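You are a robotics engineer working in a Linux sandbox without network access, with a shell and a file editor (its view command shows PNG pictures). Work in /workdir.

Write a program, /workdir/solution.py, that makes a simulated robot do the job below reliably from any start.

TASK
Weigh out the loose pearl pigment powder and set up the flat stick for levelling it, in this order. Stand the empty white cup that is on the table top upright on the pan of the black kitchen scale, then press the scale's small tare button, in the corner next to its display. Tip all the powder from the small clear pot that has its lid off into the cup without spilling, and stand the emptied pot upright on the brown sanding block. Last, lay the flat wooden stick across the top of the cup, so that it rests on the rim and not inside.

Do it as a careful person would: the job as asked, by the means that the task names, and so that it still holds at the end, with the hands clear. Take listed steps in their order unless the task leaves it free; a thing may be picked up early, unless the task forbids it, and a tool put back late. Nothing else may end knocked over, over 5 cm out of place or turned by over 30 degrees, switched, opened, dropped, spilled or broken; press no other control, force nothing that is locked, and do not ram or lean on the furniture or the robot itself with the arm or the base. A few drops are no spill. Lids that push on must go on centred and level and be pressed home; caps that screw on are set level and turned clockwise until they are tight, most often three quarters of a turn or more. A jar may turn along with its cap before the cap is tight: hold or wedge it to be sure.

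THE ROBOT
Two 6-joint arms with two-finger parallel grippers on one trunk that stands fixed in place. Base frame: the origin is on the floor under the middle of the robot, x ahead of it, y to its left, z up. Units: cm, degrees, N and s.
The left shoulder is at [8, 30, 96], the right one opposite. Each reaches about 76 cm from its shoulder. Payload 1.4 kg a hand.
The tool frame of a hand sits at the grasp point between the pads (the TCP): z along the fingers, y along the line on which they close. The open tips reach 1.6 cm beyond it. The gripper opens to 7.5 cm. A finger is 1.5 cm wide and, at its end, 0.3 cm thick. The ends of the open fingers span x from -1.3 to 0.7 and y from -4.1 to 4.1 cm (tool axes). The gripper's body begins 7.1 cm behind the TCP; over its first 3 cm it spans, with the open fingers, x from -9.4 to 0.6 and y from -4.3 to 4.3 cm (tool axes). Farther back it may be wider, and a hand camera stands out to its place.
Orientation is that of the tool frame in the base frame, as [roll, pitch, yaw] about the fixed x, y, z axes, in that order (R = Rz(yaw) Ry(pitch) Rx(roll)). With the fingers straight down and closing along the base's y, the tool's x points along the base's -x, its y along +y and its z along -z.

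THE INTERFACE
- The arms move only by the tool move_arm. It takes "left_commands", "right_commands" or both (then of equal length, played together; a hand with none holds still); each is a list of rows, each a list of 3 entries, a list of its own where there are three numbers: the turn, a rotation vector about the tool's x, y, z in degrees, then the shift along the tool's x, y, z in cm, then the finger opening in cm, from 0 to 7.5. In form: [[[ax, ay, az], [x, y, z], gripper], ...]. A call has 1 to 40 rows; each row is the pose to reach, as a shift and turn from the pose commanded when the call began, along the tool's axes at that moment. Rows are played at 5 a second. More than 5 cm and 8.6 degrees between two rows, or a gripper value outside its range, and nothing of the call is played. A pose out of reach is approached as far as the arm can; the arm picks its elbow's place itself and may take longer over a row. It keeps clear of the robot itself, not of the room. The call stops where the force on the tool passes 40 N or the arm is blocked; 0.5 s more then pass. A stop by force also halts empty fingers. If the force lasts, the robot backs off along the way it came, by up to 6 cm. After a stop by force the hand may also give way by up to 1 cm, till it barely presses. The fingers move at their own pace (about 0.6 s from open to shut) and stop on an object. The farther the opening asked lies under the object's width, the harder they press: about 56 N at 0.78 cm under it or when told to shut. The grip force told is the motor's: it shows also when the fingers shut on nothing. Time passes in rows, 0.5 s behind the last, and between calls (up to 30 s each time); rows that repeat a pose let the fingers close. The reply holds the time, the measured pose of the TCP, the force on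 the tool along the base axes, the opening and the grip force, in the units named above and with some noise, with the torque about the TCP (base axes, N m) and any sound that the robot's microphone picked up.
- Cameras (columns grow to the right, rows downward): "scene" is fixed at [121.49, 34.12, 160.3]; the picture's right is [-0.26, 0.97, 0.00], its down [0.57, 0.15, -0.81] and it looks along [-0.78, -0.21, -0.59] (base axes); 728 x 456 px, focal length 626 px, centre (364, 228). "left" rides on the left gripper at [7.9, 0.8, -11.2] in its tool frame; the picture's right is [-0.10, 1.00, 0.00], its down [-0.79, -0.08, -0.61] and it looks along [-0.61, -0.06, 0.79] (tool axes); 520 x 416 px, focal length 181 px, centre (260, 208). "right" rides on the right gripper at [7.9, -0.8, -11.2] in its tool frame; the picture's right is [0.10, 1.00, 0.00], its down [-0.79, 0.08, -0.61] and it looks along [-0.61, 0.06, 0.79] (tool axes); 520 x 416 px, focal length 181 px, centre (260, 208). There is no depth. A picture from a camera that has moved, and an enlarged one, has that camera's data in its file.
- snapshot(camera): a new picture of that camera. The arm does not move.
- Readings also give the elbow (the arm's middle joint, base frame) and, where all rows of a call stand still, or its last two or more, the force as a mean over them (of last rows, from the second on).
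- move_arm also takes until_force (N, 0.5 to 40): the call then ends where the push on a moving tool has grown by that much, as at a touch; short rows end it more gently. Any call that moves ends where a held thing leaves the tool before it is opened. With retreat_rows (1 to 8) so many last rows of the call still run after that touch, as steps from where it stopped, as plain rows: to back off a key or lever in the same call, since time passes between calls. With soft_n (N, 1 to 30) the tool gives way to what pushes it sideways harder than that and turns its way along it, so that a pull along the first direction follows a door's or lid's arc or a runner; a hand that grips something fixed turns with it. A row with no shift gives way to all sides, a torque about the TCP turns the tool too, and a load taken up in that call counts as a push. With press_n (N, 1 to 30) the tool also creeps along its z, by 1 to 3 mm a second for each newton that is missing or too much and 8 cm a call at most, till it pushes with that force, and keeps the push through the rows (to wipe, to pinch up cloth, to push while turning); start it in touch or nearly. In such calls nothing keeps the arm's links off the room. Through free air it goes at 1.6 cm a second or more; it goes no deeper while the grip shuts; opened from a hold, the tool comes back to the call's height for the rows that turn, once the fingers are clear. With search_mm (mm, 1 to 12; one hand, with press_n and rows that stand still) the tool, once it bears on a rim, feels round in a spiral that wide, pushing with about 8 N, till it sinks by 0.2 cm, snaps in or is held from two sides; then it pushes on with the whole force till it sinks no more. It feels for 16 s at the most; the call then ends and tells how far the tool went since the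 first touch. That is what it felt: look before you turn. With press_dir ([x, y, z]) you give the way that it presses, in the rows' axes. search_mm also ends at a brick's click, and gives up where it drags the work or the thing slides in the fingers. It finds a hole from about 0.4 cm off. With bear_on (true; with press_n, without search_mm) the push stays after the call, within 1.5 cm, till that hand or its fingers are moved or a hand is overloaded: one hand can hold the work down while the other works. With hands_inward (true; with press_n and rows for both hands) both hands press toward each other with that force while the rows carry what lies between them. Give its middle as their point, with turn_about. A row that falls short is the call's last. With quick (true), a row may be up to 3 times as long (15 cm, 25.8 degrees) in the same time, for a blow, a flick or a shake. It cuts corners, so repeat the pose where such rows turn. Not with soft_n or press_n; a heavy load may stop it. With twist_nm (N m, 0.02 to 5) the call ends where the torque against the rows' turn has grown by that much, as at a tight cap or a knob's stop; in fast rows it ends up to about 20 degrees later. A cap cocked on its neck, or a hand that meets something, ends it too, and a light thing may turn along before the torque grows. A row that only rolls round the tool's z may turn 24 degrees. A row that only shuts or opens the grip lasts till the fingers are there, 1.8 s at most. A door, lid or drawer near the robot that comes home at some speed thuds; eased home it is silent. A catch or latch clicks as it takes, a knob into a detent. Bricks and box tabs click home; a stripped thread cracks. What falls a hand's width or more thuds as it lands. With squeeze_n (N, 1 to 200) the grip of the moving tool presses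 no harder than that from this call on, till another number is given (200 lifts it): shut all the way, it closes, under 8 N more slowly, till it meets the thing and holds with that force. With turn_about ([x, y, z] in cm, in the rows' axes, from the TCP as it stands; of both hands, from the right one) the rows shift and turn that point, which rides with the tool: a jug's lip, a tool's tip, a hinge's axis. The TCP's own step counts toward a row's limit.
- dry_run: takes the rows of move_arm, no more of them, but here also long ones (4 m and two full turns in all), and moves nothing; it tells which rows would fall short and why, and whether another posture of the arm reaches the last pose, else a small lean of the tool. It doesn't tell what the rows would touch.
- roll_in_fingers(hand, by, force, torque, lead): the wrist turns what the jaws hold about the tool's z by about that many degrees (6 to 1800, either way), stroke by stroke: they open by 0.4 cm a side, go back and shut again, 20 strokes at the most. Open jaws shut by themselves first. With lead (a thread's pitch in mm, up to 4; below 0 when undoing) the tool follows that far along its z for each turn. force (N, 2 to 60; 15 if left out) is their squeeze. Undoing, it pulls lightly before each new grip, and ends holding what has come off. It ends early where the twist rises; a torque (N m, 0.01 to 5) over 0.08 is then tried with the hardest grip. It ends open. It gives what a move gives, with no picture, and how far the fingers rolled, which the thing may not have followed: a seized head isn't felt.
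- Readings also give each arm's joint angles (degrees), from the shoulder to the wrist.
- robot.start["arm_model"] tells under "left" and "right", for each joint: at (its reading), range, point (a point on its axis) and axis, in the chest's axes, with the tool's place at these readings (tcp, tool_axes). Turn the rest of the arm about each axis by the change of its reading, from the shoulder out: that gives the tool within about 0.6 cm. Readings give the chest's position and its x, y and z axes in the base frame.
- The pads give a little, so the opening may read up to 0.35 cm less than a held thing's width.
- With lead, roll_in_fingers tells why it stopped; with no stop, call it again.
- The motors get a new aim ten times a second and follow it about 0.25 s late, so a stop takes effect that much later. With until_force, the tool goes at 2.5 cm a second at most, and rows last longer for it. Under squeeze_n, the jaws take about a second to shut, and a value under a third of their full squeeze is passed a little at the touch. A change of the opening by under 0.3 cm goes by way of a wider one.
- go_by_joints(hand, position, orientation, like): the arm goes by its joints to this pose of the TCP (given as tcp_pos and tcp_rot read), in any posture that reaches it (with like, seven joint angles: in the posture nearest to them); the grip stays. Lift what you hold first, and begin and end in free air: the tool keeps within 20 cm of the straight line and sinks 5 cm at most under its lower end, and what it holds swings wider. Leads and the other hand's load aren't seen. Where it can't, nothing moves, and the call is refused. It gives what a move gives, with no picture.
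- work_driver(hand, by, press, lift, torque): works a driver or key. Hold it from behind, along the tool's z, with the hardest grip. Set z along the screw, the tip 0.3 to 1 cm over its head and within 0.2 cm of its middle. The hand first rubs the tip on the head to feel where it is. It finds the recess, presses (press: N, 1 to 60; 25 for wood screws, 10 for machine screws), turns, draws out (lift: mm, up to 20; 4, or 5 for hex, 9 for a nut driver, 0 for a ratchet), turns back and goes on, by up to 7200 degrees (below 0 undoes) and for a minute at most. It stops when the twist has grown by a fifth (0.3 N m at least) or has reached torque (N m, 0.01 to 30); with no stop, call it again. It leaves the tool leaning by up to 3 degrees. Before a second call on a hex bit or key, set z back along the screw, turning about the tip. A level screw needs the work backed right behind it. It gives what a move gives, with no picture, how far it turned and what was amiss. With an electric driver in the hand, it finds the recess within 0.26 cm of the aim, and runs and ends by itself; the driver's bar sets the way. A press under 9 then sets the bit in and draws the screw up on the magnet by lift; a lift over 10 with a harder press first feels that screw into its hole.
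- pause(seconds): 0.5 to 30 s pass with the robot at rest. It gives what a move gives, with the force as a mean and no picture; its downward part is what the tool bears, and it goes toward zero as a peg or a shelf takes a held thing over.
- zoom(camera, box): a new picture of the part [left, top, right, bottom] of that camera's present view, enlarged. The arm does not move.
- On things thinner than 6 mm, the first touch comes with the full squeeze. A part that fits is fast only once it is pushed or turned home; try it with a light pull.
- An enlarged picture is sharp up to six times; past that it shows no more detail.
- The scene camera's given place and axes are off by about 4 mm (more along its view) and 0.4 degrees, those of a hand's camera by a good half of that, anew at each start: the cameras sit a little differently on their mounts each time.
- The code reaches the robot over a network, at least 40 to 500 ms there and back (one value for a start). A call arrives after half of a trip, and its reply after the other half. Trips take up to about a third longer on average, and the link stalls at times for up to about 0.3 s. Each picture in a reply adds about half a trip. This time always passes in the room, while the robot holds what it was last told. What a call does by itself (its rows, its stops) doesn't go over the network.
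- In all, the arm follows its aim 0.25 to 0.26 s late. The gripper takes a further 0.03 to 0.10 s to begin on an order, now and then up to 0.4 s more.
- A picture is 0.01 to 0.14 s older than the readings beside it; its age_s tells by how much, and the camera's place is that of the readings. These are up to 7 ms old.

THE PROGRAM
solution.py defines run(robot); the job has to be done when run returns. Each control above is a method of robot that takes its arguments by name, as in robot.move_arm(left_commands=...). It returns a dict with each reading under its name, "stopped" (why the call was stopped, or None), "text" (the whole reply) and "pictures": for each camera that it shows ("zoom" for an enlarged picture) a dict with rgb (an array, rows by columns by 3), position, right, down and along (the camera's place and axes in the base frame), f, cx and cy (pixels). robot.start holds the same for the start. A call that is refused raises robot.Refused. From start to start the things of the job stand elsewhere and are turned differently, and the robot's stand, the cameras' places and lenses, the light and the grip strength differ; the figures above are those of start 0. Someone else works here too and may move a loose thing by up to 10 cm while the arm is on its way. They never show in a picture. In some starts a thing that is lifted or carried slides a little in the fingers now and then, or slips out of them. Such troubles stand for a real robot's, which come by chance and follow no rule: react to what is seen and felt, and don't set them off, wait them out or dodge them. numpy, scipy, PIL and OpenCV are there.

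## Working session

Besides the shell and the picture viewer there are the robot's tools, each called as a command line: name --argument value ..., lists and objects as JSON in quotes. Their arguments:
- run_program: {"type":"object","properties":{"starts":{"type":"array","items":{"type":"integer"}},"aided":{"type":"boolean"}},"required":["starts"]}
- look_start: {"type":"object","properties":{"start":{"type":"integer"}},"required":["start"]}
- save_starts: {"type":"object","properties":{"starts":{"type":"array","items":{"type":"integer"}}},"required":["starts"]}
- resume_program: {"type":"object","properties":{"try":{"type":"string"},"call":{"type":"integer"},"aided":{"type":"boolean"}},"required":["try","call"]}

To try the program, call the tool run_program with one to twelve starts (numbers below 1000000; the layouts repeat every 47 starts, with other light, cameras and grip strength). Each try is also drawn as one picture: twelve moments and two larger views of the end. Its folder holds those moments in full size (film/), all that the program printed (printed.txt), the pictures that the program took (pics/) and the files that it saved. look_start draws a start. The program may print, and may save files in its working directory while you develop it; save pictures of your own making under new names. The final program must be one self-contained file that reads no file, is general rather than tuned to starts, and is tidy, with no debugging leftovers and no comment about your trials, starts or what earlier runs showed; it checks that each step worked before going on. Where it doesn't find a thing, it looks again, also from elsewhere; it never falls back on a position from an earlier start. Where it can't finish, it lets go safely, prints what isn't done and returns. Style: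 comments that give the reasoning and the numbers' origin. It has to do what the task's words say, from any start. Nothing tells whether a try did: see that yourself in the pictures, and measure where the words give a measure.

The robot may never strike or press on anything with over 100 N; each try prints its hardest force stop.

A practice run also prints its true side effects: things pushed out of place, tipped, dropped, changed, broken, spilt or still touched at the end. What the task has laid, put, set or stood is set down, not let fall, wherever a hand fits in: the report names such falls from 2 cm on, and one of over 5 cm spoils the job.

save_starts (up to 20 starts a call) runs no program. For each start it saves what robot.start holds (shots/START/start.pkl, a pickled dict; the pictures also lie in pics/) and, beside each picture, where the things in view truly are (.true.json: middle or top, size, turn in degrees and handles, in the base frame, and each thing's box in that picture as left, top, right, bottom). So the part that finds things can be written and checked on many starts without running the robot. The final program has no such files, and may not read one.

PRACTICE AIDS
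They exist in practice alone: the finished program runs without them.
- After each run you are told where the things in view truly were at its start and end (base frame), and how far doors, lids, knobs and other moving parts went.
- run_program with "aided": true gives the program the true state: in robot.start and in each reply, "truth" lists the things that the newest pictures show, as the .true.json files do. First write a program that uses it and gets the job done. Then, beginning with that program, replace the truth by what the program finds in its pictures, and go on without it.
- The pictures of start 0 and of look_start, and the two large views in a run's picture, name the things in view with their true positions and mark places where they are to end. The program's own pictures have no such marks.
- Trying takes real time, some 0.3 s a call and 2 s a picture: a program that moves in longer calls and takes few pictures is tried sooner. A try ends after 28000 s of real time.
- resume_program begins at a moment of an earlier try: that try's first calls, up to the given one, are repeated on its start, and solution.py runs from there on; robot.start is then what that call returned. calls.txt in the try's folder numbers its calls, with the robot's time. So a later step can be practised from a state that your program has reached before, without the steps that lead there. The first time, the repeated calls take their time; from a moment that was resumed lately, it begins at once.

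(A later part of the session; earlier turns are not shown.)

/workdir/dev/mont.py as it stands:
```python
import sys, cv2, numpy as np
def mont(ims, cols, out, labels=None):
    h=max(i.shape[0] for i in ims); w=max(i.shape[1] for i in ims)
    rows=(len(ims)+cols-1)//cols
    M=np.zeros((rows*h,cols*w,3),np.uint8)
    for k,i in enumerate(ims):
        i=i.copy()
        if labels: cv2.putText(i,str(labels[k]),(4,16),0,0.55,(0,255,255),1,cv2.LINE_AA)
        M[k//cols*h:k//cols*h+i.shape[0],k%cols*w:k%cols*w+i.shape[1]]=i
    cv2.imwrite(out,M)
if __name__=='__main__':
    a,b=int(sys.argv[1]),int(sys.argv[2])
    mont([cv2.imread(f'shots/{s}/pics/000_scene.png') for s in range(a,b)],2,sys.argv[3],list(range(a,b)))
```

run_program --starts '[206,207,208,209,210,211,212,213]'

```text
start 206: the program ran to its end; ended at 433 s after 176 calls; force stops 0; side effects: none; picture: runs/067_start206/film.png
truly, at the start (base frame, cm): mixing cup middle [71.9, 23.3, 94.7], turned -71.0 degrees; kitchen scale pan top [52.8, 6.8, 91.8], turned -90.0 degrees; kitchen scale tare button middle [42.4, 1.3, 91.9], slid to -0.0 (shut 0.0, open 0.2); pearl pigment pot middle [55.4, -11.4, 104.0], turned 76.0 degrees; sanding block middle [61.6, -27.4, 91.5], turned 104.0 degrees; stir stick middle [48.0, 31.8, 101.9], turned -105.0 degrees; gloss paint tin middle [48.0, 31.8, 95.9], turned -90.0 degrees; lid middle [42.0, -10.2, 90.5], turned -90.0 degrees; kitchen scale middle [51.0, 6.8, 90.9], turned -90.0 degrees; mixing drawer middle [56.5, -31.8, 76.5], slid to 0.0 (shut 0.0, open 38.0); glove drawer middle [56.4, 19.5, 76.5], slid to 0.0 (shut 0.0, open 38.0); gloss paint tin middle [55.0, -10.2, 95.9], turned -90.0 degrees; heat gun fan middle [66.2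, -54.7, 93.4], turned to 0.0 degrees (shut 0.0, open 360.0)
truly, at the end (base frame, cm): mixing cup middle [52.6, 6.6, 96.5], turned -71.0 degrees; kitchen scale pan top [52.8, 6.8, 91.8], turned -90.0 degrees; kitchen scale tare button middle [42.4, 1.3, 91.9], slid to -0.0 (shut 0.0, open 0.2); pearl pigment pot middle [61.7, -27.4, 95.2], turned 80.0 degrees; sanding block middle [61.6, -27.4, 91.5], turned 104.0 degrees; stir stick middle [52.6, 6.1, 101.4], turned -105.0 degrees
truly, parts that move: kitchen scale tare button slides from 0 (shut) to 2 (open) mm: -0 at the start, -0 to 1.9 on the way, -0 at the end; mixing drawer slides from 0 (shut) to 380 (open) mm: 0 at the start, 0 to 0 on the way, 0 at the end; glove drawer slides from 0 (shut) to 380 (open) mm: 0 at the start, 0 to 0 on the way, 0 at the end; heat gun fan turns from 0 (shut) to 360 (open) degrees: 0 at the start, 0 to 0 on the way, 0 at the end
Done: the powder is in the tared cup, the pot is on the block and the stick lies across the rim.

start 207: the program ran to its end; ended at 434 s after 170 calls; force stops 0; side effects: none; picture: runs/067_start207/film.png
truly, at the start (base frame, cm): mixing cup middle [66.0, 28.7, 94.7], turned -90.0 degrees; kitchen scale pan top [57.8, 12.7, 91.8], turned -90.0 degrees; kitchen scale tare button middle [47.4, 7.2, 91.9], slid to -0.0 (shut 0.0, open 0.2); pearl pigment pot middle [59.3, -2.0, 104.0], turned 82.0 degrees; sanding block middle [46.2, -18.0, 91.5], turned -46.0 degrees; stir stick middle [53.0, 37.7, 101.9], turned -105.0 degrees; gloss paint tin middle [53.0, 37.7, 95.9], turned -90.0 degrees; kitchen scale middle [56.0, 12.7, 90.9], turned -90.0 degrees; lid middle [47.0, -4.3, 90.5], turned -90.0 degrees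; gloss paint tin middle [60.0, -4.3, 95.9], turned -90.0 degrees; glove drawer middle [61.4, -5.5, 76.5], slid to 0.0 (shut 0.0, open 38.0); clamp drawer middle [61.5, 55.2, 76.5], slid to 0.0 (shut 0.0, open 38.0); mixing drawer middle [61.5, -56.8, 76.5], slid to 0.0 (shut 0.0, open 38.0)
truly, at the end (base frame, cm): mixing cup middle [57.6, 12.9, 96.5], turned -98.0 degrees; kitchen scale pan top [57.8, 12.7, 91.8], turned -90.0 degrees; kitchen scale tare button middle [47.4, 7.2, 91.9], slid to -0.0 (shut 0.0, open 0.2); pearl pigment pot middle [46.3, -17.9, 95.2], turned 53.0 degrees; sanding block middle [46.2, -18.0, 91.5], turned -46.0 degrees; stir stick middle [57.5, 13.2, 101.4], turned -105.0 degrees
truly, parts that move: kitchen scale tare button slides from 0 (shut) to 2 (open) mm: -0 at the start, -0 to 1.8 on the way, -0 at the end; glove drawer slides from 0 (shut) to 380 (open) mm: 0 at the start, 0 to 0 on the way, 0 at the end; clamp drawer slides from 0 (shut) to 380 (open) mm: 0 at the start, 0 to 0 on the way, 0 at the end; mixing drawer slides from 0 (shut) to 380 (open) mm: 0 at the start, 0 to 0 on the way, 0 at the end
Done: the powder is in the tared cup, the pot is on the block and the stick lies across the rim.

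start 208: the program ran to its end; ended at 404 s after 175 calls; force stops 0; side effects: none; picture: runs/067_start208/film.png
truly, at the start (base frame, cm): mixing cup middle [64.8, 20.2, 94.7], turned -27.0 degrees; kitchen scale pan top [52.8, -3.7, 91.8], turned -90.0 degrees; kitchen scale tare button middle [42.4, -9.2, 91.9], slid to -0.0 (shut 0.0, open 0.2); pearl pigment pot middle [54.4, -19.8, 104.0], turned -27.0 degrees; sanding block middle [47.0, -38.1, 91.5], turned 166.0 degrees; stir stick middle [48.0, 21.3, 101.9], turned -105.0 degrees; lid middle [42.0, -20.7, 90.5], turned -90.0 degrees; gloss paint tin middle [48.0, 21.3, 95.9], turned -90.0 degrees; gloss paint tin middle [55.0, -20.7, 95.9], turned -90.0 degrees; kitchen scale middle [51.0, -3.7, 90.9], turned -90.0 degrees; mixing drawer middle [56.5, -51.8, 76.5], slid to 0.0 (shut 0.0, open 38.0); glove drawer middle [56.4, -0.5, 76.5], slid to 0.0 (shut 0.0, open 38.0); clamp drawer middle [56.5, 60.2, 76.5], slid to 0.0 (shut 0.0, open 38.0)
truly, at the end (base frame, cm): mixing cup middle [52.7, -3.9, 96.5], turned -69.0 degrees; kitchen scale pan top [52.8, -3.7, 91.8], turned -90.0 degrees; kitchen scale tare button middle [42.4, -9.2, 91.9], slid to -0.0 (shut 0.0, open 0.2); pearl pigment pot middle [47.3, -38.2, 95.2], turned -7.0 degrees; sanding block middle [47.0, -38.1, 91.5], turned 166.0 degrees; stir stick middle [52.7, -4.2, 101.4], turned -105.0 degrees
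truly, parts that move: kitchen scale tare button slides from 0 (shut) to 2 (open) mm: -0 at the start, -0 to 1.6 on the way, -0 at the end; mixing drawer slides from 0 (shut) to 380 (open) mm: 0 at the start, 0 to 0 on the way, 0 at the end; glove drawer slides from 0 (shut) to 380 (open) mm: 0 at the start, 0 to 0 on the way, 0 at the end; clamp drawer slides from 0 (shut) to 380 (open) mm: 0 at the start, 0 to 0 on the way, 0 at the end; heat gun fan turns from 0 (shut) to 360 (open) degrees: 0 at the start, 0 to 0 on the way, 0 at the end
Done: the powder is in the tared cup, the pot is on the block and the stick lies across the rim.

start 209: the program ran to its end; ended at 502 s after 195 calls; force stops 0; side effects: none; picture: runs/067_start209/film.png
truly, at the start (base frame, cm): mixing cup middle [71.4, 19.4, 94.7], turned -47.0 degrees; kitchen scale pan top [57.8, 3.3, 91.8], turned -90.0 degrees; kitchen scale tare button middle [47.4, -2.2, 91.9], slid to -0.0 (shut 0.0, open 0.2); pearl pigment pot middle [61.7, -12.7, 104.0], turned 103.0 degrees; sanding block middle [51.6, -35.3, 91.5], turned 4.0 degrees; stir stick middle [53.0, 28.3, 101.9], turned -105.0 degrees; lid middle [47.0, -13.7, 90.5], turned -90.0 degrees; gloss paint tin middle [53.0, 28.3, 95.9], turned -90.0 degrees; gloss paint tin middle [60.0, -13.7, 95.9], turned -90.0 degrees; kitchen scale middle [56.0, 3.3, 90.9], turned -90.0 degrees; glove drawer middle [61.4, -5.5, 76.5], slid to 0.0 (shut 0.0, open 38.0); clamp drawer middle [61.5, 55.2, 76.5], slid to 0.0 (shut 0.0, open 38.0); mixing drawer middle [61.5, -56.8, 76.5], slid to 0.0 (shut 0.0, open 38.0)
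truly, at the end (base frame, cm): mixing cup middle [57.9, 3.4, 96.5], turned -60.0 degrees; kitchen scale pan top [57.8, 3.3, 91.8], turned -90.0 degrees; kitchen scale tare button middle [47.4, -2.2, 91.9], slid to -0.0 (shut 0.0, open 0.2); pearl pigment pot middle [51.5, -35.4, 95.2], turned 124.0 degrees; sanding block middle [51.6, -35.3, 91.5], turned 4.0 degrees; stir stick middle [58.0, 3.2, 101.4], turned -105.0 degrees
truly, parts that move: kitchen scale tare button slides from 0 (shut) to 2 (open) mm: -0 at the start, -0 to 1.6 on the way, -0 at the end; glove drawer slides from 0 (shut) to 380 (open) mm: 0 at the start, 0 to 0 on the way, 0 at the end; clamp drawer slides from 0 (shut) to 380 (open) mm: 0 at the start, 0 to 0 on the way, 0 at the end; mixing drawer slides from 0 (shut) to 380 (open) mm: 0 at the start, 0 to 0 on the way, 0 at the end
Done: the powder is in the tared cup, the pot is on the block and the stick lies across the rim.

start 210: the program ran to its end; ended at 421 s after 169 calls; force stops 0; side effects: none; picture: runs/067_start210/film.png
truly, at the start (base frame, cm): mixing cup middle [68.4, 11.8, 94.7], turned -69.0 degrees; kitchen scale pan top [57.8, -6.9, 91.8], turned -90.0 degrees; kitchen scale tare button middle [47.4, -12.4, 91.9], slid to -0.0 (shut 0.0, open 0.2); pearl pigment pot middle [61.2, -25.7, 104.0], turned -177.0 degrees; sanding block middle [57.8, -47.4, 91.5], turned 169.0 degrees; stir stick middle [53.0, 18.1, 101.9], turned -105.0 degrees; lid middle [47.0, -23.9, 90.5], turned -90.0 degrees; gloss paint tin middle [53.0, 18.1, 95.9], turned -90.0 degrees; gloss paint tin middle [60.0, -23.9, 95.9], turned -90.0 degrees; kitchen scale middle [56.0, -6.9, 90.9], turned -90.0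 degrees; mixing drawer middle [61.5, -51.8, 76.5], slid to 0.0 (shut 0.0, open 38.0); glove drawer middle [61.4, -0.5, 76.5], slid to 0.0 (shut 0.0, open 38.0); clamp drawer middle [61.5, 60.2, 76.5], slid to 0.0 (shut 0.0, open 38.0)
truly, at the end (base frame, cm): mixing cup middle [57.6, -6.7, 96.5], turned -84.0 degrees; kitchen scale pan top [57.8, -6.9, 91.8], turned -90.0 degrees; kitchen scale tare button middle [47.4, -12.4, 91.9], slid to -0.0 (shut 0.0, open 0.2); pearl pigment pot middle [57.5, -47.4, 95.2], turned -143.0 degrees; sanding block middle [57.8, -47.4, 91.5], turned 169.0 degrees; stir stick middle [57.7, -7.0, 101.4], turned -105.0 degrees
truly, parts that move: kitchen scale tare button slides from 0 (shut) to 2 (open) mm: -0 at the start, -0 to 1 on the way, -0 at the end; mixing drawer slides from 0 (shut) to 380 (open) mm: 0 at the start, 0 to 0 on the way, 0 at the end; glove drawer slides from 0 (shut) to 380 (open) mm: 0 at the start, 0 to 0 on the way, 0 at the end; clamp drawer slides from 0 (shut) to 380 (open) mm: 0 at the start, 0 to 0 on the way, 0 at the end; heat gun fan turns from 0 (shut) to 360 (open) degrees: 0 at the start, 0 to 0 on the way, 0 at the end
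Done: the powder is in the tared cup, the pot is on the block and the stick lies across the rim.

start 211: the program ran to its end; ended at 452 s after 178 calls; force stops 0; side effects: none; picture: runs/067_start211/film.png
truly, at the start (base frame, cm): mixing cup middle [77.0, 16.9, 94.7], turned -96.0 degrees; kitchen scale pan top [57.8, 4.7, 91.8], turned -90.0 degrees; kitchen scale tare button middle [47.4, -0.8, 91.9], slid to -0.0 (shut 0.0, open 0.2); pearl pigment pot middle [61.5, -12.0, 104.0], turned -97.0 degrees; sanding block middle [62.1, -26.9, 91.5], turned 110.0 degrees; stir stick middle [53.0, 29.7, 101.9], turned -105.0 degrees; gloss paint tin middle [53.0, 29.7, 95.9], turned -90.0 degrees; lid middle [47.0, -12.3, 90.5], turned -90.0 degrees; gloss paint tin middle [60.0, -12.3, 95.9], turned -90.0 degrees; kitchen scale middle [56.0, 4.7, 90.9], turned -90.0 degrees; mixing drawer middle [61.5, -46.8, 76.5], slid to 0.0 (shut 0.0, open 38.0); glove drawer middle [61.4, 4.5, 76.5], slid to 0.0 (shut 0.0, open 38.0)
truly, at the end (base frame, cm): mixing cup middle [57.6, 5.0, 96.5], turned -76.0 degrees; kitchen scale pan top [57.8, 4.7, 91.8], turned -90.0 degrees; kitchen scale tare button middle [47.4, -0.8, 91.9], slid to -0.0 (shut 0.0, open 0.2); pearl pigment pot middle [62.0, -27.3, 95.2], turned -83.0 degrees; sanding block middle [62.1, -26.9, 91.5], turned 110.0 degrees; stir stick middle [57.9, 4.8, 101.4], turned -105.0 degrees
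truly, parts that move: kitchen scale tare button slides from 0 (shut) to 2 (open) mm: -0 at the start, -0 to 1.7 on the way, -0 at the end; mixing drawer slides from 0 (shut) to 380 (open) mm: 0 at the start, 0 to 0 on the way, 0 at the end; glove drawer slides from 0 (shut) to 380 (open) mm: 0 at the start, 0 to 0 on the way, 0 at the end
Done: the powder is in the tared cup, the pot is on the block and the stick lies across the rim.

start 212: the program ran to its end; ended at 491 s after 186 calls; force stops 0; side effects: none; picture: runs/067_start212/film.png
truly, at the start (base frame, cm): mixing cup middle [69.9, -2.0, 94.7], turned -24.0 degrees; kitchen scale pan top [52.8, -6.6, 91.8], turned -90.0 degrees; kitchen scale tare button middle [42.4, -12.1, 91.9], slid to -0.0 (shut 0.0, open 0.2); pearl pigment pot middle [55.4, -22.9, 104.0], turned 116.0 degrees; sanding block middle [45.3, -47.0, 91.5], turned -85.0 degrees; stir stick middle [48.0, 18.4, 101.9], turned -105.0 degrees; lid middle [42.0, -23.6, 90.5], turned -90.0 degrees; gloss paint tin middle [48.0, 18.4, 95.9], turned -90.0 degrees; gloss paint tin middle [55.0, -23.6, 95.9], turned -90.0 degrees; kitchen scale middle [51.0, -6.6, 90.9], turned -90.0 degrees; mixing drawer middle [56.5, -51.8, 76.5], slid to 0.0 (shut 0.0, open 38.0); glove drawer middle [56.4, -0.5, 76.5], slid to 0.0 (shut 0.0, open 38.0); clamp drawer middle [56.5, 60.2, 76.5], slid to 0.0 (shut 0.0, open 38.0)
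truly, at the end (base frame, cm): mixing cup middle [52.9, -6.7, 96.5], turned -20.0 degrees; kitchen scale pan top [52.8, -6.6, 91.8], turned -90.0 degrees; kitchen scale tare button middle [42.4, -12.1, 91.9], slid to -0.0 (shut 0.0, open 0.2); pearl pigment pot middle [45.4, -47.2, 95.2], turned 122.0 degrees; sanding block middle [45.3, -47.0, 91.5], turned -85.0 degrees; stir stick middle [53.0, -6.9, 101.4], turned -105.0 degrees
truly, parts that move: kitchen scale tare button slides from 0 (shut) to 2 (open) mm: -0 at the start, -0 to 2 on the way, -0 at the end; mixing drawer slides from 0 (shut) to 380 (open) mm: 0 at the start, 0 to 0 on the way, 0 at the end; glove drawer slides from 0 (shut) to 380 (open) mm: 0 at the start, 0 to 0 on the way, 0 at the end; clamp drawer slides from 0 (shut) to 380 (open) mm: 0 at the start, 0 to 0 on the way, 0 at the end; heat gun fan turns from 0 (shut) to 360 (open) degrees: 0 at the start, 0 to 0 on the way, 0 at the end
Done: the powder is in the tared cup, the pot is on the block and the stick lies across the rim.

start 213: the program ran to its end; ended at 410 s after 167 calls; force stops 0; side effects: none; picture: runs/067_start213/film.png
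truly, at the start (base frame, cm): mixing cup middle [64.9, 23.6, 94.7], turned 156.0 degrees; kitchen scale pan top [52.8, -0.9, 91.8], turned -90.0 degrees; kitchen scale tare button middle [42.4, -6.4, 91.9], slid to -0.0 (shut 0.0, open 0.2); pearl pigment pot middle [55.3, -19.3, 104.0], turned -55.0 degrees; sanding block middle [56.9, -36.1, 91.5], turned -6.0 degrees; stir stick middle [48.0, 24.1, 101.9], turned -105.0 degrees; lid middle [42.0, -17.9, 90.5], turned -90.0 degrees; gloss paint tin middle [48.0, 24.1, 95.9], turned -90.0 degrees; gloss paint tin middle [55.0, -17.9, 95.9], turned -90.0 degrees; kitchen scale middle [51.0, -0.9, 90.9], turned -90.0 degrees; mixing drawer middle [56.5, -51.8, 76.5], slid to 0.0 (shut 0.0, open 38.0); glove drawer middle [56.4, -0.5, 76.5], slid to 0.0 (shut 0.0, open 38.0); clamp drawer middle [56.5, 60.2, 76.5], slid to 0.0 (shut 0.0, open 38.0)
truly, at the end (base frame, cm): mixing cup middle [52.6, -0.9, 96.5], turned 120.0 degrees; kitchen scale pan top [52.8, -0.9, 91.8], turned -90.0 degrees; kitchen scale tare button middle [42.4, -6.4, 91.9], slid to -0.0 (shut 0.0, open 0.2); pearl pigment pot middle [57.5, -36.3, 95.2], turned -44.0 degrees; sanding block middle [56.9, -36.1, 91.5], turned -6.0 degrees; stir stick middle [52.9, -2.1, 101.4], turned -105.0 degrees
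truly, parts that move: kitchen scale tare button slides from 0 (shut) to 2 (open) mm: -0 at the start, -0 to 2 on the way, -0 at the end; mixing drawer slides from 0 (shut) to 380 (open) mm: 0 at the start, 0 to 0 on the way, 0 at the end; glove drawer slides from 0 (shut) to 380 (open) mm: 0 at the start, 0 to 0 on the way, 0 at the end; clamp drawer slides from 0 (shut) to 380 (open) mm: 0 at the start, 0 to 0 on the way, 0 at the end
Done: the powder is in the tared cup, the pot is on the block and the stick lies across the rim.
```

```bash
cd /workdir && cat dev/disp.py && python3 dev/disp.py 066 067; for d in runs/066_* runs/067_*; do echo "== $d"; cat $d/printed.txt | tail -5; done
```

```text
# montage of the scale's display in the last scene zoom that shows it
exec(open('/workdir/dev/load.py').read())
ims=[];lab=[]
for d in [d for a in sys.argv[1:] for d in sorted(glob.glob(f'/workdir/runs/{a}_*'))]:
    s=int(d.split('start')[1]); T=truth(s%47); X=T['scale'][0]+DISPLAY; best=[]
    fs=sorted((f for f in glob.glob(d+'/pics/*.png') if '/000_' not in f),key=lambda f:int(f.split('/')[-1].split('_')[0]))
    for k,f in enumerate(fs):
        if 'zoom' not in f: continue
        j=json.load(open(f[:-4]+'.json'))
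        A=np.array([j[k] for k in('right','down','along')]); P=(X+grid([-3,3],[-5,5],[0])-j['position'])@A.T; px=P[:,:2]/P[:,2:]*j['f']+(j['cx'],j['cy'])
        size=np.array([2*j.get('width',0) or 728,456])
        im=cv2.imread(f); c=px.mean(0)
        if (c>20).all() and (c<np.array(im.shape[1::-1])-20).all(): best.append((k,im,px))
    if not best: continue
    k,im,px=best[-1]
    H=cv2.getPerspectiveTransform(np.float32(px),np.float32([[200,120],[0,120],[200,0],[0,0]]))
    ims.append(cv2.resize(cv2.warpPerspective(im,H,(200,120)),(130,78),interpolation=cv2.INTER_AREA)); lab.append('%d'%s)
mont(ims,10,'/workdir/dev/m0.png',lab)
== runs/066_start195
Done: the powder is in the tared cup, the pot is on the block and the stick lies across the rim.
== runs/066_start199
Done: the powder is in the tared cup, the pot is on the block and the stick lies across the rim.
== runs/066_start200
Done: the powder is in the tared cup, the pot is on the block and the stick lies across the rim.
== runs/066_start201
Done: the powder is in the tared cup, the pot is on the block and the stick lies across the rim.
== runs/066_start202
Done: the powder is in the tared cup, the pot is on the block and the stick lies across the rim.
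== runs/066_start203
Done: the powder is in the tared cup, the pot is on the block and the stick lies across the rim.
== runs/066_start204
Done: the powder is in the tared cup, the pot is on the block and the stick lies across the rim.
== runs/066_start205
Done: the powder is in the tared cup, the pot is on the block and the stick lies across the rim.
== runs/067_start206
Done: the powder is in the tared cup, the pot is on the block and the stick lies across the rim.
== runs/067_start207
Done: the powder is in the tared cup, the pot is on the block and the stick lies across the rim.
== runs/067_start208
Done: the powder is in the tared cup, the pot is on the block and the stick lies across the rim.
== runs/067_start209
Done: the powder is in the tared cup, the pot is on the block and the stick lies across the rim.
== runs/067_start210
Done: the powder is in the tared cup, the pot is on the block and the stick lies across the rim.
== runs/067_start211
Done: the powder is in the tared cup, the pot is on the block and the stick lies across the rim.
== runs/067_start212
Done: the powder is in the tared cup, the pot is on the block and the stick lies across the rim.
== runs/067_start213
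Done: the powder is in the tared cup, the pot is on the block and the stick lies across the rim.
```

View /workdir/runs/067_start209/film.png

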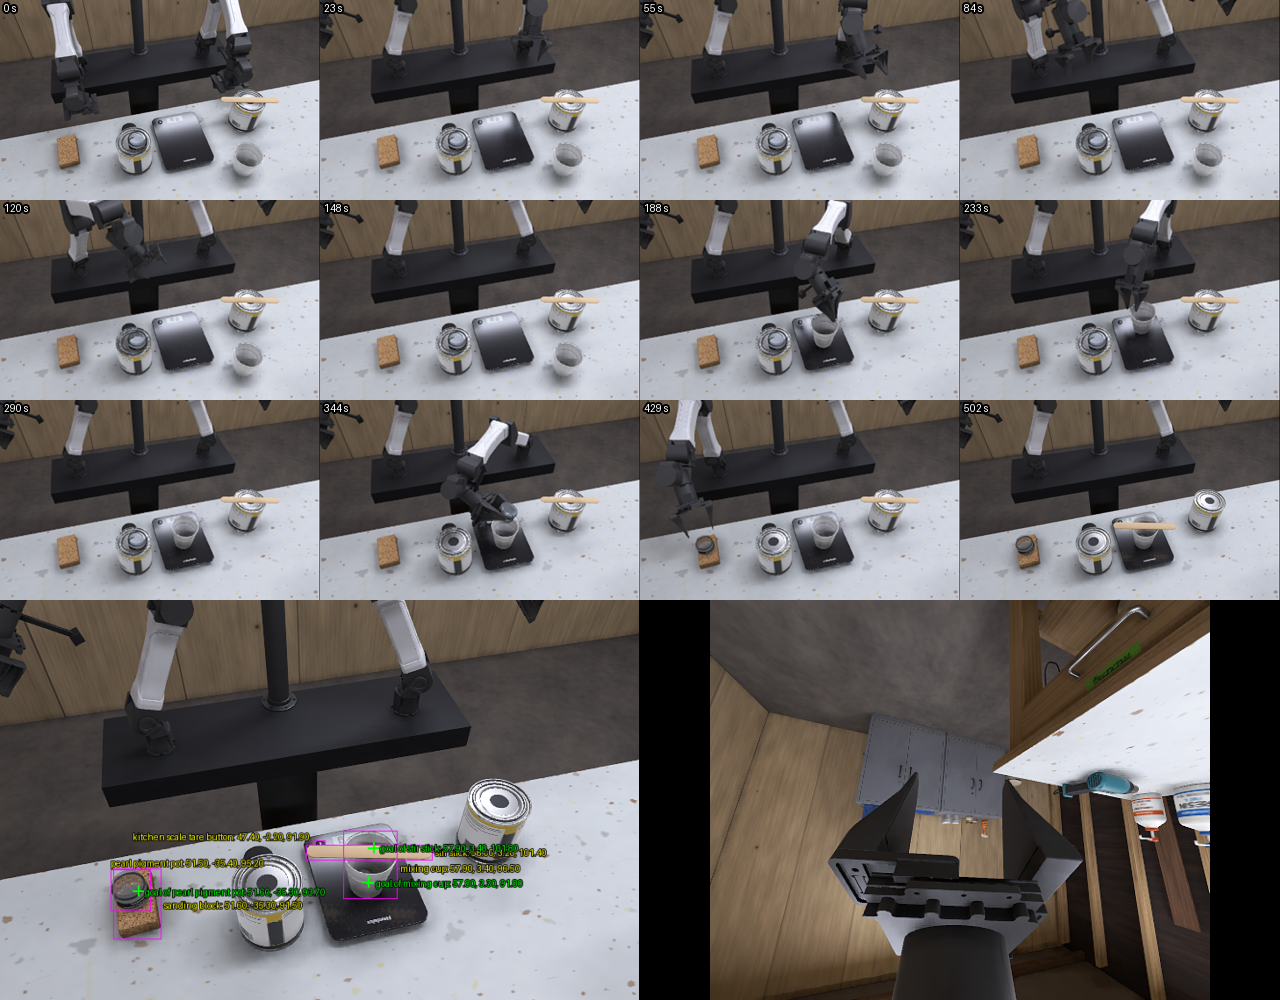

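View /workdir/dev/m0.png

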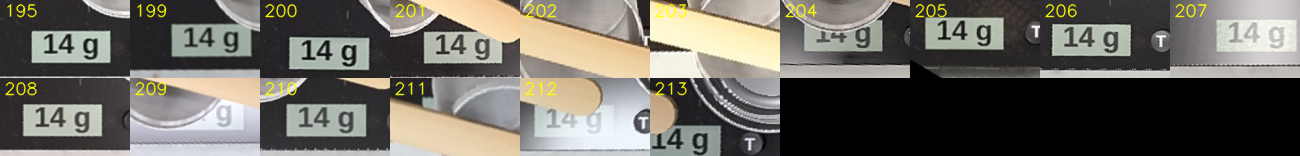

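```bash
cd /workdir && cat runs/067_start209/calls.txt | cut -c1-170 | sed -n 55,200p; cat dev/pm.py
```

```text
55 166.5 s move_arm
56 168.3 s move_arm
57 170.1 s move_arm
58 170.3 s snapshot
59 170.8 s zoom
60 175.2 s move_arm
61 177.6 s move_arm
62 177.8 s snapshot
63 178.3 s zoom
64 183.7 s move_arm
65 184.0 s snapshot
66 184.6 s zoom
67 187.9 s move_arm
68 189.5 s move_arm
69 191.3 s move_arm
70 194.1 s move_arm
71 196.7 s move_arm
72 197.0 s snapshot
73 197.4 s zoom
74 201.7 s move_arm
75 206.9 s move_arm
76 207.2 s snapshot
77 207.9 s zoom
78 209.8 s zoom
79 221.0 s move_arm
80 226.7 s move_arm
81 226.9 s snapshot
82 227.7 s zoom
83 230.4 s move_arm
84 232.0 s move_arm
85 232.3 s snapshot
86 232.8 s zoom
87 237.2 s move_arm
88 239.0 s move_arm
89 239.3 s snapshot
90 239.7 s zoom
91 245.2 s move_arm
92 245.5 s snapshot
93 246.0 s zoom
94 249.9 s move_arm
95 251.7 s move_arm
96 253.5 s move_arm
97 256.2 s move_arm
98 259.1 s move_arm
99 259.3 s snapshot
100 259.8 s zoom
101 263.8 s move_arm
102 268.1 s move_arm
103 268.4 s snapshot
104 269.1 s zoom
105 273.1 s move_arm
106 275.1 s move_arm
107 277.2 s move_arm
108 286.1 s move_arm
109 289.5 s move_arm
110 289.8 s zoom
111 292.6 s move_arm
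112 301.5 s move_arm
113 304.9 s move_arm
114 305.2 s snapshot
115 305.6 s zoom
116 308.8 s move_arm
117 310.6 s move_arm
118 310.9 s snapshot
119 311.3 s zoom
120 315.6 s move_arm
121 317.4 s move_arm
122 317.7 s snapshot
123 318.2 s zoom
124 323.5 s move_arm
125 323.8 s snapshot
126 324.2 s zoom
127 334.4 s move_arm
128 337.2 s move_arm
129 344.0 s move_arm
130 352.0 s move_arm
131 352.3 s snapshot
132 352.8 s zoom
133 357.8 s move_arm
134 358.1 s snapshot
135 358.5 s zoom
136 360.5 s move_arm
137 361.9 s move_arm
138 364.5 s move_arm
139 367.3 s move_arm
140 367.6 s snapshot
141 368.1 s zoom
142 378.7 s move_arm
143 385.3 s move_arm
144 394.1 s move_arm
145 395.1 s move_arm
146 395.4 s snapshot
147 396.0 s zoom
148 398.7 s move_arm
149 400.5 s move_arm
150 400.8 s snapshot
151 401.2 s zoom
152 405.6 s move_arm
153 407.3 s move_arm
154 407.6 s snapshot
155 408.1 s zoom
156 413.5 s move_arm
157 413.8 s snapshot
158 414.7 s zoom
159 418.8 s move_arm
160 419.1 s snapshot
161 419.9 s zoom
162 423.0 s move_arm
163 424.4 s move_arm
164 426.8 s move_arm
165 429.4 s move_arm
166 429.6 s snapshot
167 430.1 s zoom
168 434.6 s move_arm
169 441.2 s move_arm
170 450.2 s move_arm
171 452.0 s move_arm
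172 452.3 s snapshot
173 453.1 s zoom
174 456.4 s move_arm
175 457.8 s move_arm
176 458.1 s snapshot
177 458.6 s zoom
178 463.1 s move_arm
179 464.9 s move_arm
180 465.2 s snapshot
181 465.7 s zoom
182 471.5 s move_arm
183 471.8 s snapshot
184 472.3 s zoom
185 475.2 s move_arm
186 476.8 s move_arm
187 479.6 s move_arm
188 482.2 s move_arm
189 482.5 s snapshot
190 483.0 s zoom
191 493.1 s move_arm
192 500.3 s move_arm
193 500.6 s zoom
194 501.2 s zoom
195 501.9 s zoom
# montage of named pictures of a run: pm.py RUNDIR name name ...
import sys,cv2,glob
sys.path.insert(0,'/workdir/dev')
from mont import mont
d=sys.argv[1]; ims=[];lab=[]
for n in sys.argv[2:]:
    f=glob.glob(f'{d}/pics/{int(n):03d}_*.png')[0]; im=cv2.imread(f); ims.append(cv2.resize(im,(400,320))); lab.append(f.split('/')[-1][:-4])
mont(ims,4,'/workdir/dev/m0.png',lab)
```

```bash
cd /workdir && ls runs/067_start209/pics/*.png | sed 's/.*\///' | tr '\n' ' '; echo; grep -n "def " dev/parts/90_job* | head -60
```

```text
000_left.png 000_right.png 000_scene.png 004_scene.png 005_zoom.png 006_zoom.png 007_zoom.png 008_zoom.png 011_left.png 013_left.png 016_left.png 018_left.png 021_left.png 024_left.png 027_left.png 030_left.png 032_left.png 038_right.png 040_right.png 043_right.png 045_right.png 048_right.png 051_right.png 053_right.png 056_right.png 059_right.png 063_zoom.png 069_left.png 070_zoom.png 076_left.png 077_zoom.png 081_left.png 082_zoom.png 084_left.png 085_zoom.png 092_left.png 093_zoom.png 097_left.png 098_zoom.png 099_zoom.png 103_left.png 104_zoom.png 107_left.png 108_zoom.png 112_left.png 113_zoom.png 116_left.png 117_zoom.png 124_left.png 125_zoom.png 128_left.png 129_zoom.png 137_zoom.png 142_left.png 143_zoom.png 146_left.png 147_zoom.png 150_left.png 151_zoom.png 154_left.png 155_zoom.png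 161_left.png 162_zoom.png 164_left.png 165_zoom.png 171_left.png 172_zoom.png 178_right.png 179_zoom.png 182_right.png 183_zoom.png 187_right.png 188_zoom.png 190_right.png 191_zoom.png 193_right.png 194_zoom.png 200_right.png 201_zoom.png 207_left.png 208_zoom.png 211_left.png 212_zoom.png 215_left.png 216_zoom.png 218_left.png 219_zoom.png 225_left.png 226_zoom.png 229_zoom.png 230_zoom.png 231_zoom.png 
16:def regripped(way, hold):
21:def slid(old, new, times=1):
27:def cup_on_pan(cup, scale, within=3.0):
32:def upside_down_over(pot, cup):
36:def rests_on(thing, stand):
42:def stick_on_rim(stick, cup):
48:    def __init__(self, robot):
60:    def parked(self, arm):
63:    def move(self, arm, goal):
68:    def park(self, arms):
73:    def travel(self, arm, goal):
77:    def wake(self):
87:    def overhead(self, arm, places, middle=None):
100:    def calibrate(self, arm):
111:    def prepare(self):
136:    def hunt(self, name):
147:    def hunt_below(self, name, point):
160:    def find(self, name):
168:    def see(self, name, arm=None):
173:    def still_there(self, name, views):
180:    def find_missing(self, name):
189:    def take(self, name, uses, then):
210:    def lift(self, arm, name, grip, way):
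234:    def feel(self, views):
242:    def carry(self, poses):
250:    def arrived(self, target):
261:    def withdraw(self, arm, grip, way):
267:    def plan_release(self, spot):
282:    def lowered(self, level, target):
290:    def put(self, spot, target):
310:    def put_back(self):
320:    def recover(self):
330:    def attempt(self, step, complaint):
346:    def bring(self, name, target, point, done):
348:        def spot():
351:        def then(arm, thing, grip, way):
354:        def step():
372:    def onto_tin(self, name):
381:    def draw_nearer(self):
385:        def spot(arm):
397:    def place_cup(self):
400:    def restore_cup(self):
410:    def tare(self):
419:    def press(self):
445:    def plan_tipping(self, arm, pot, grip, way):
454:    def ready_to_tip(self):
461:    def tip(self):
490:    def pour(self):
493:    def place_pot(self):
496:    def place_stick(self):
499:    def finish(self):
519:    def give_up(self):
534:def run(robot):
```

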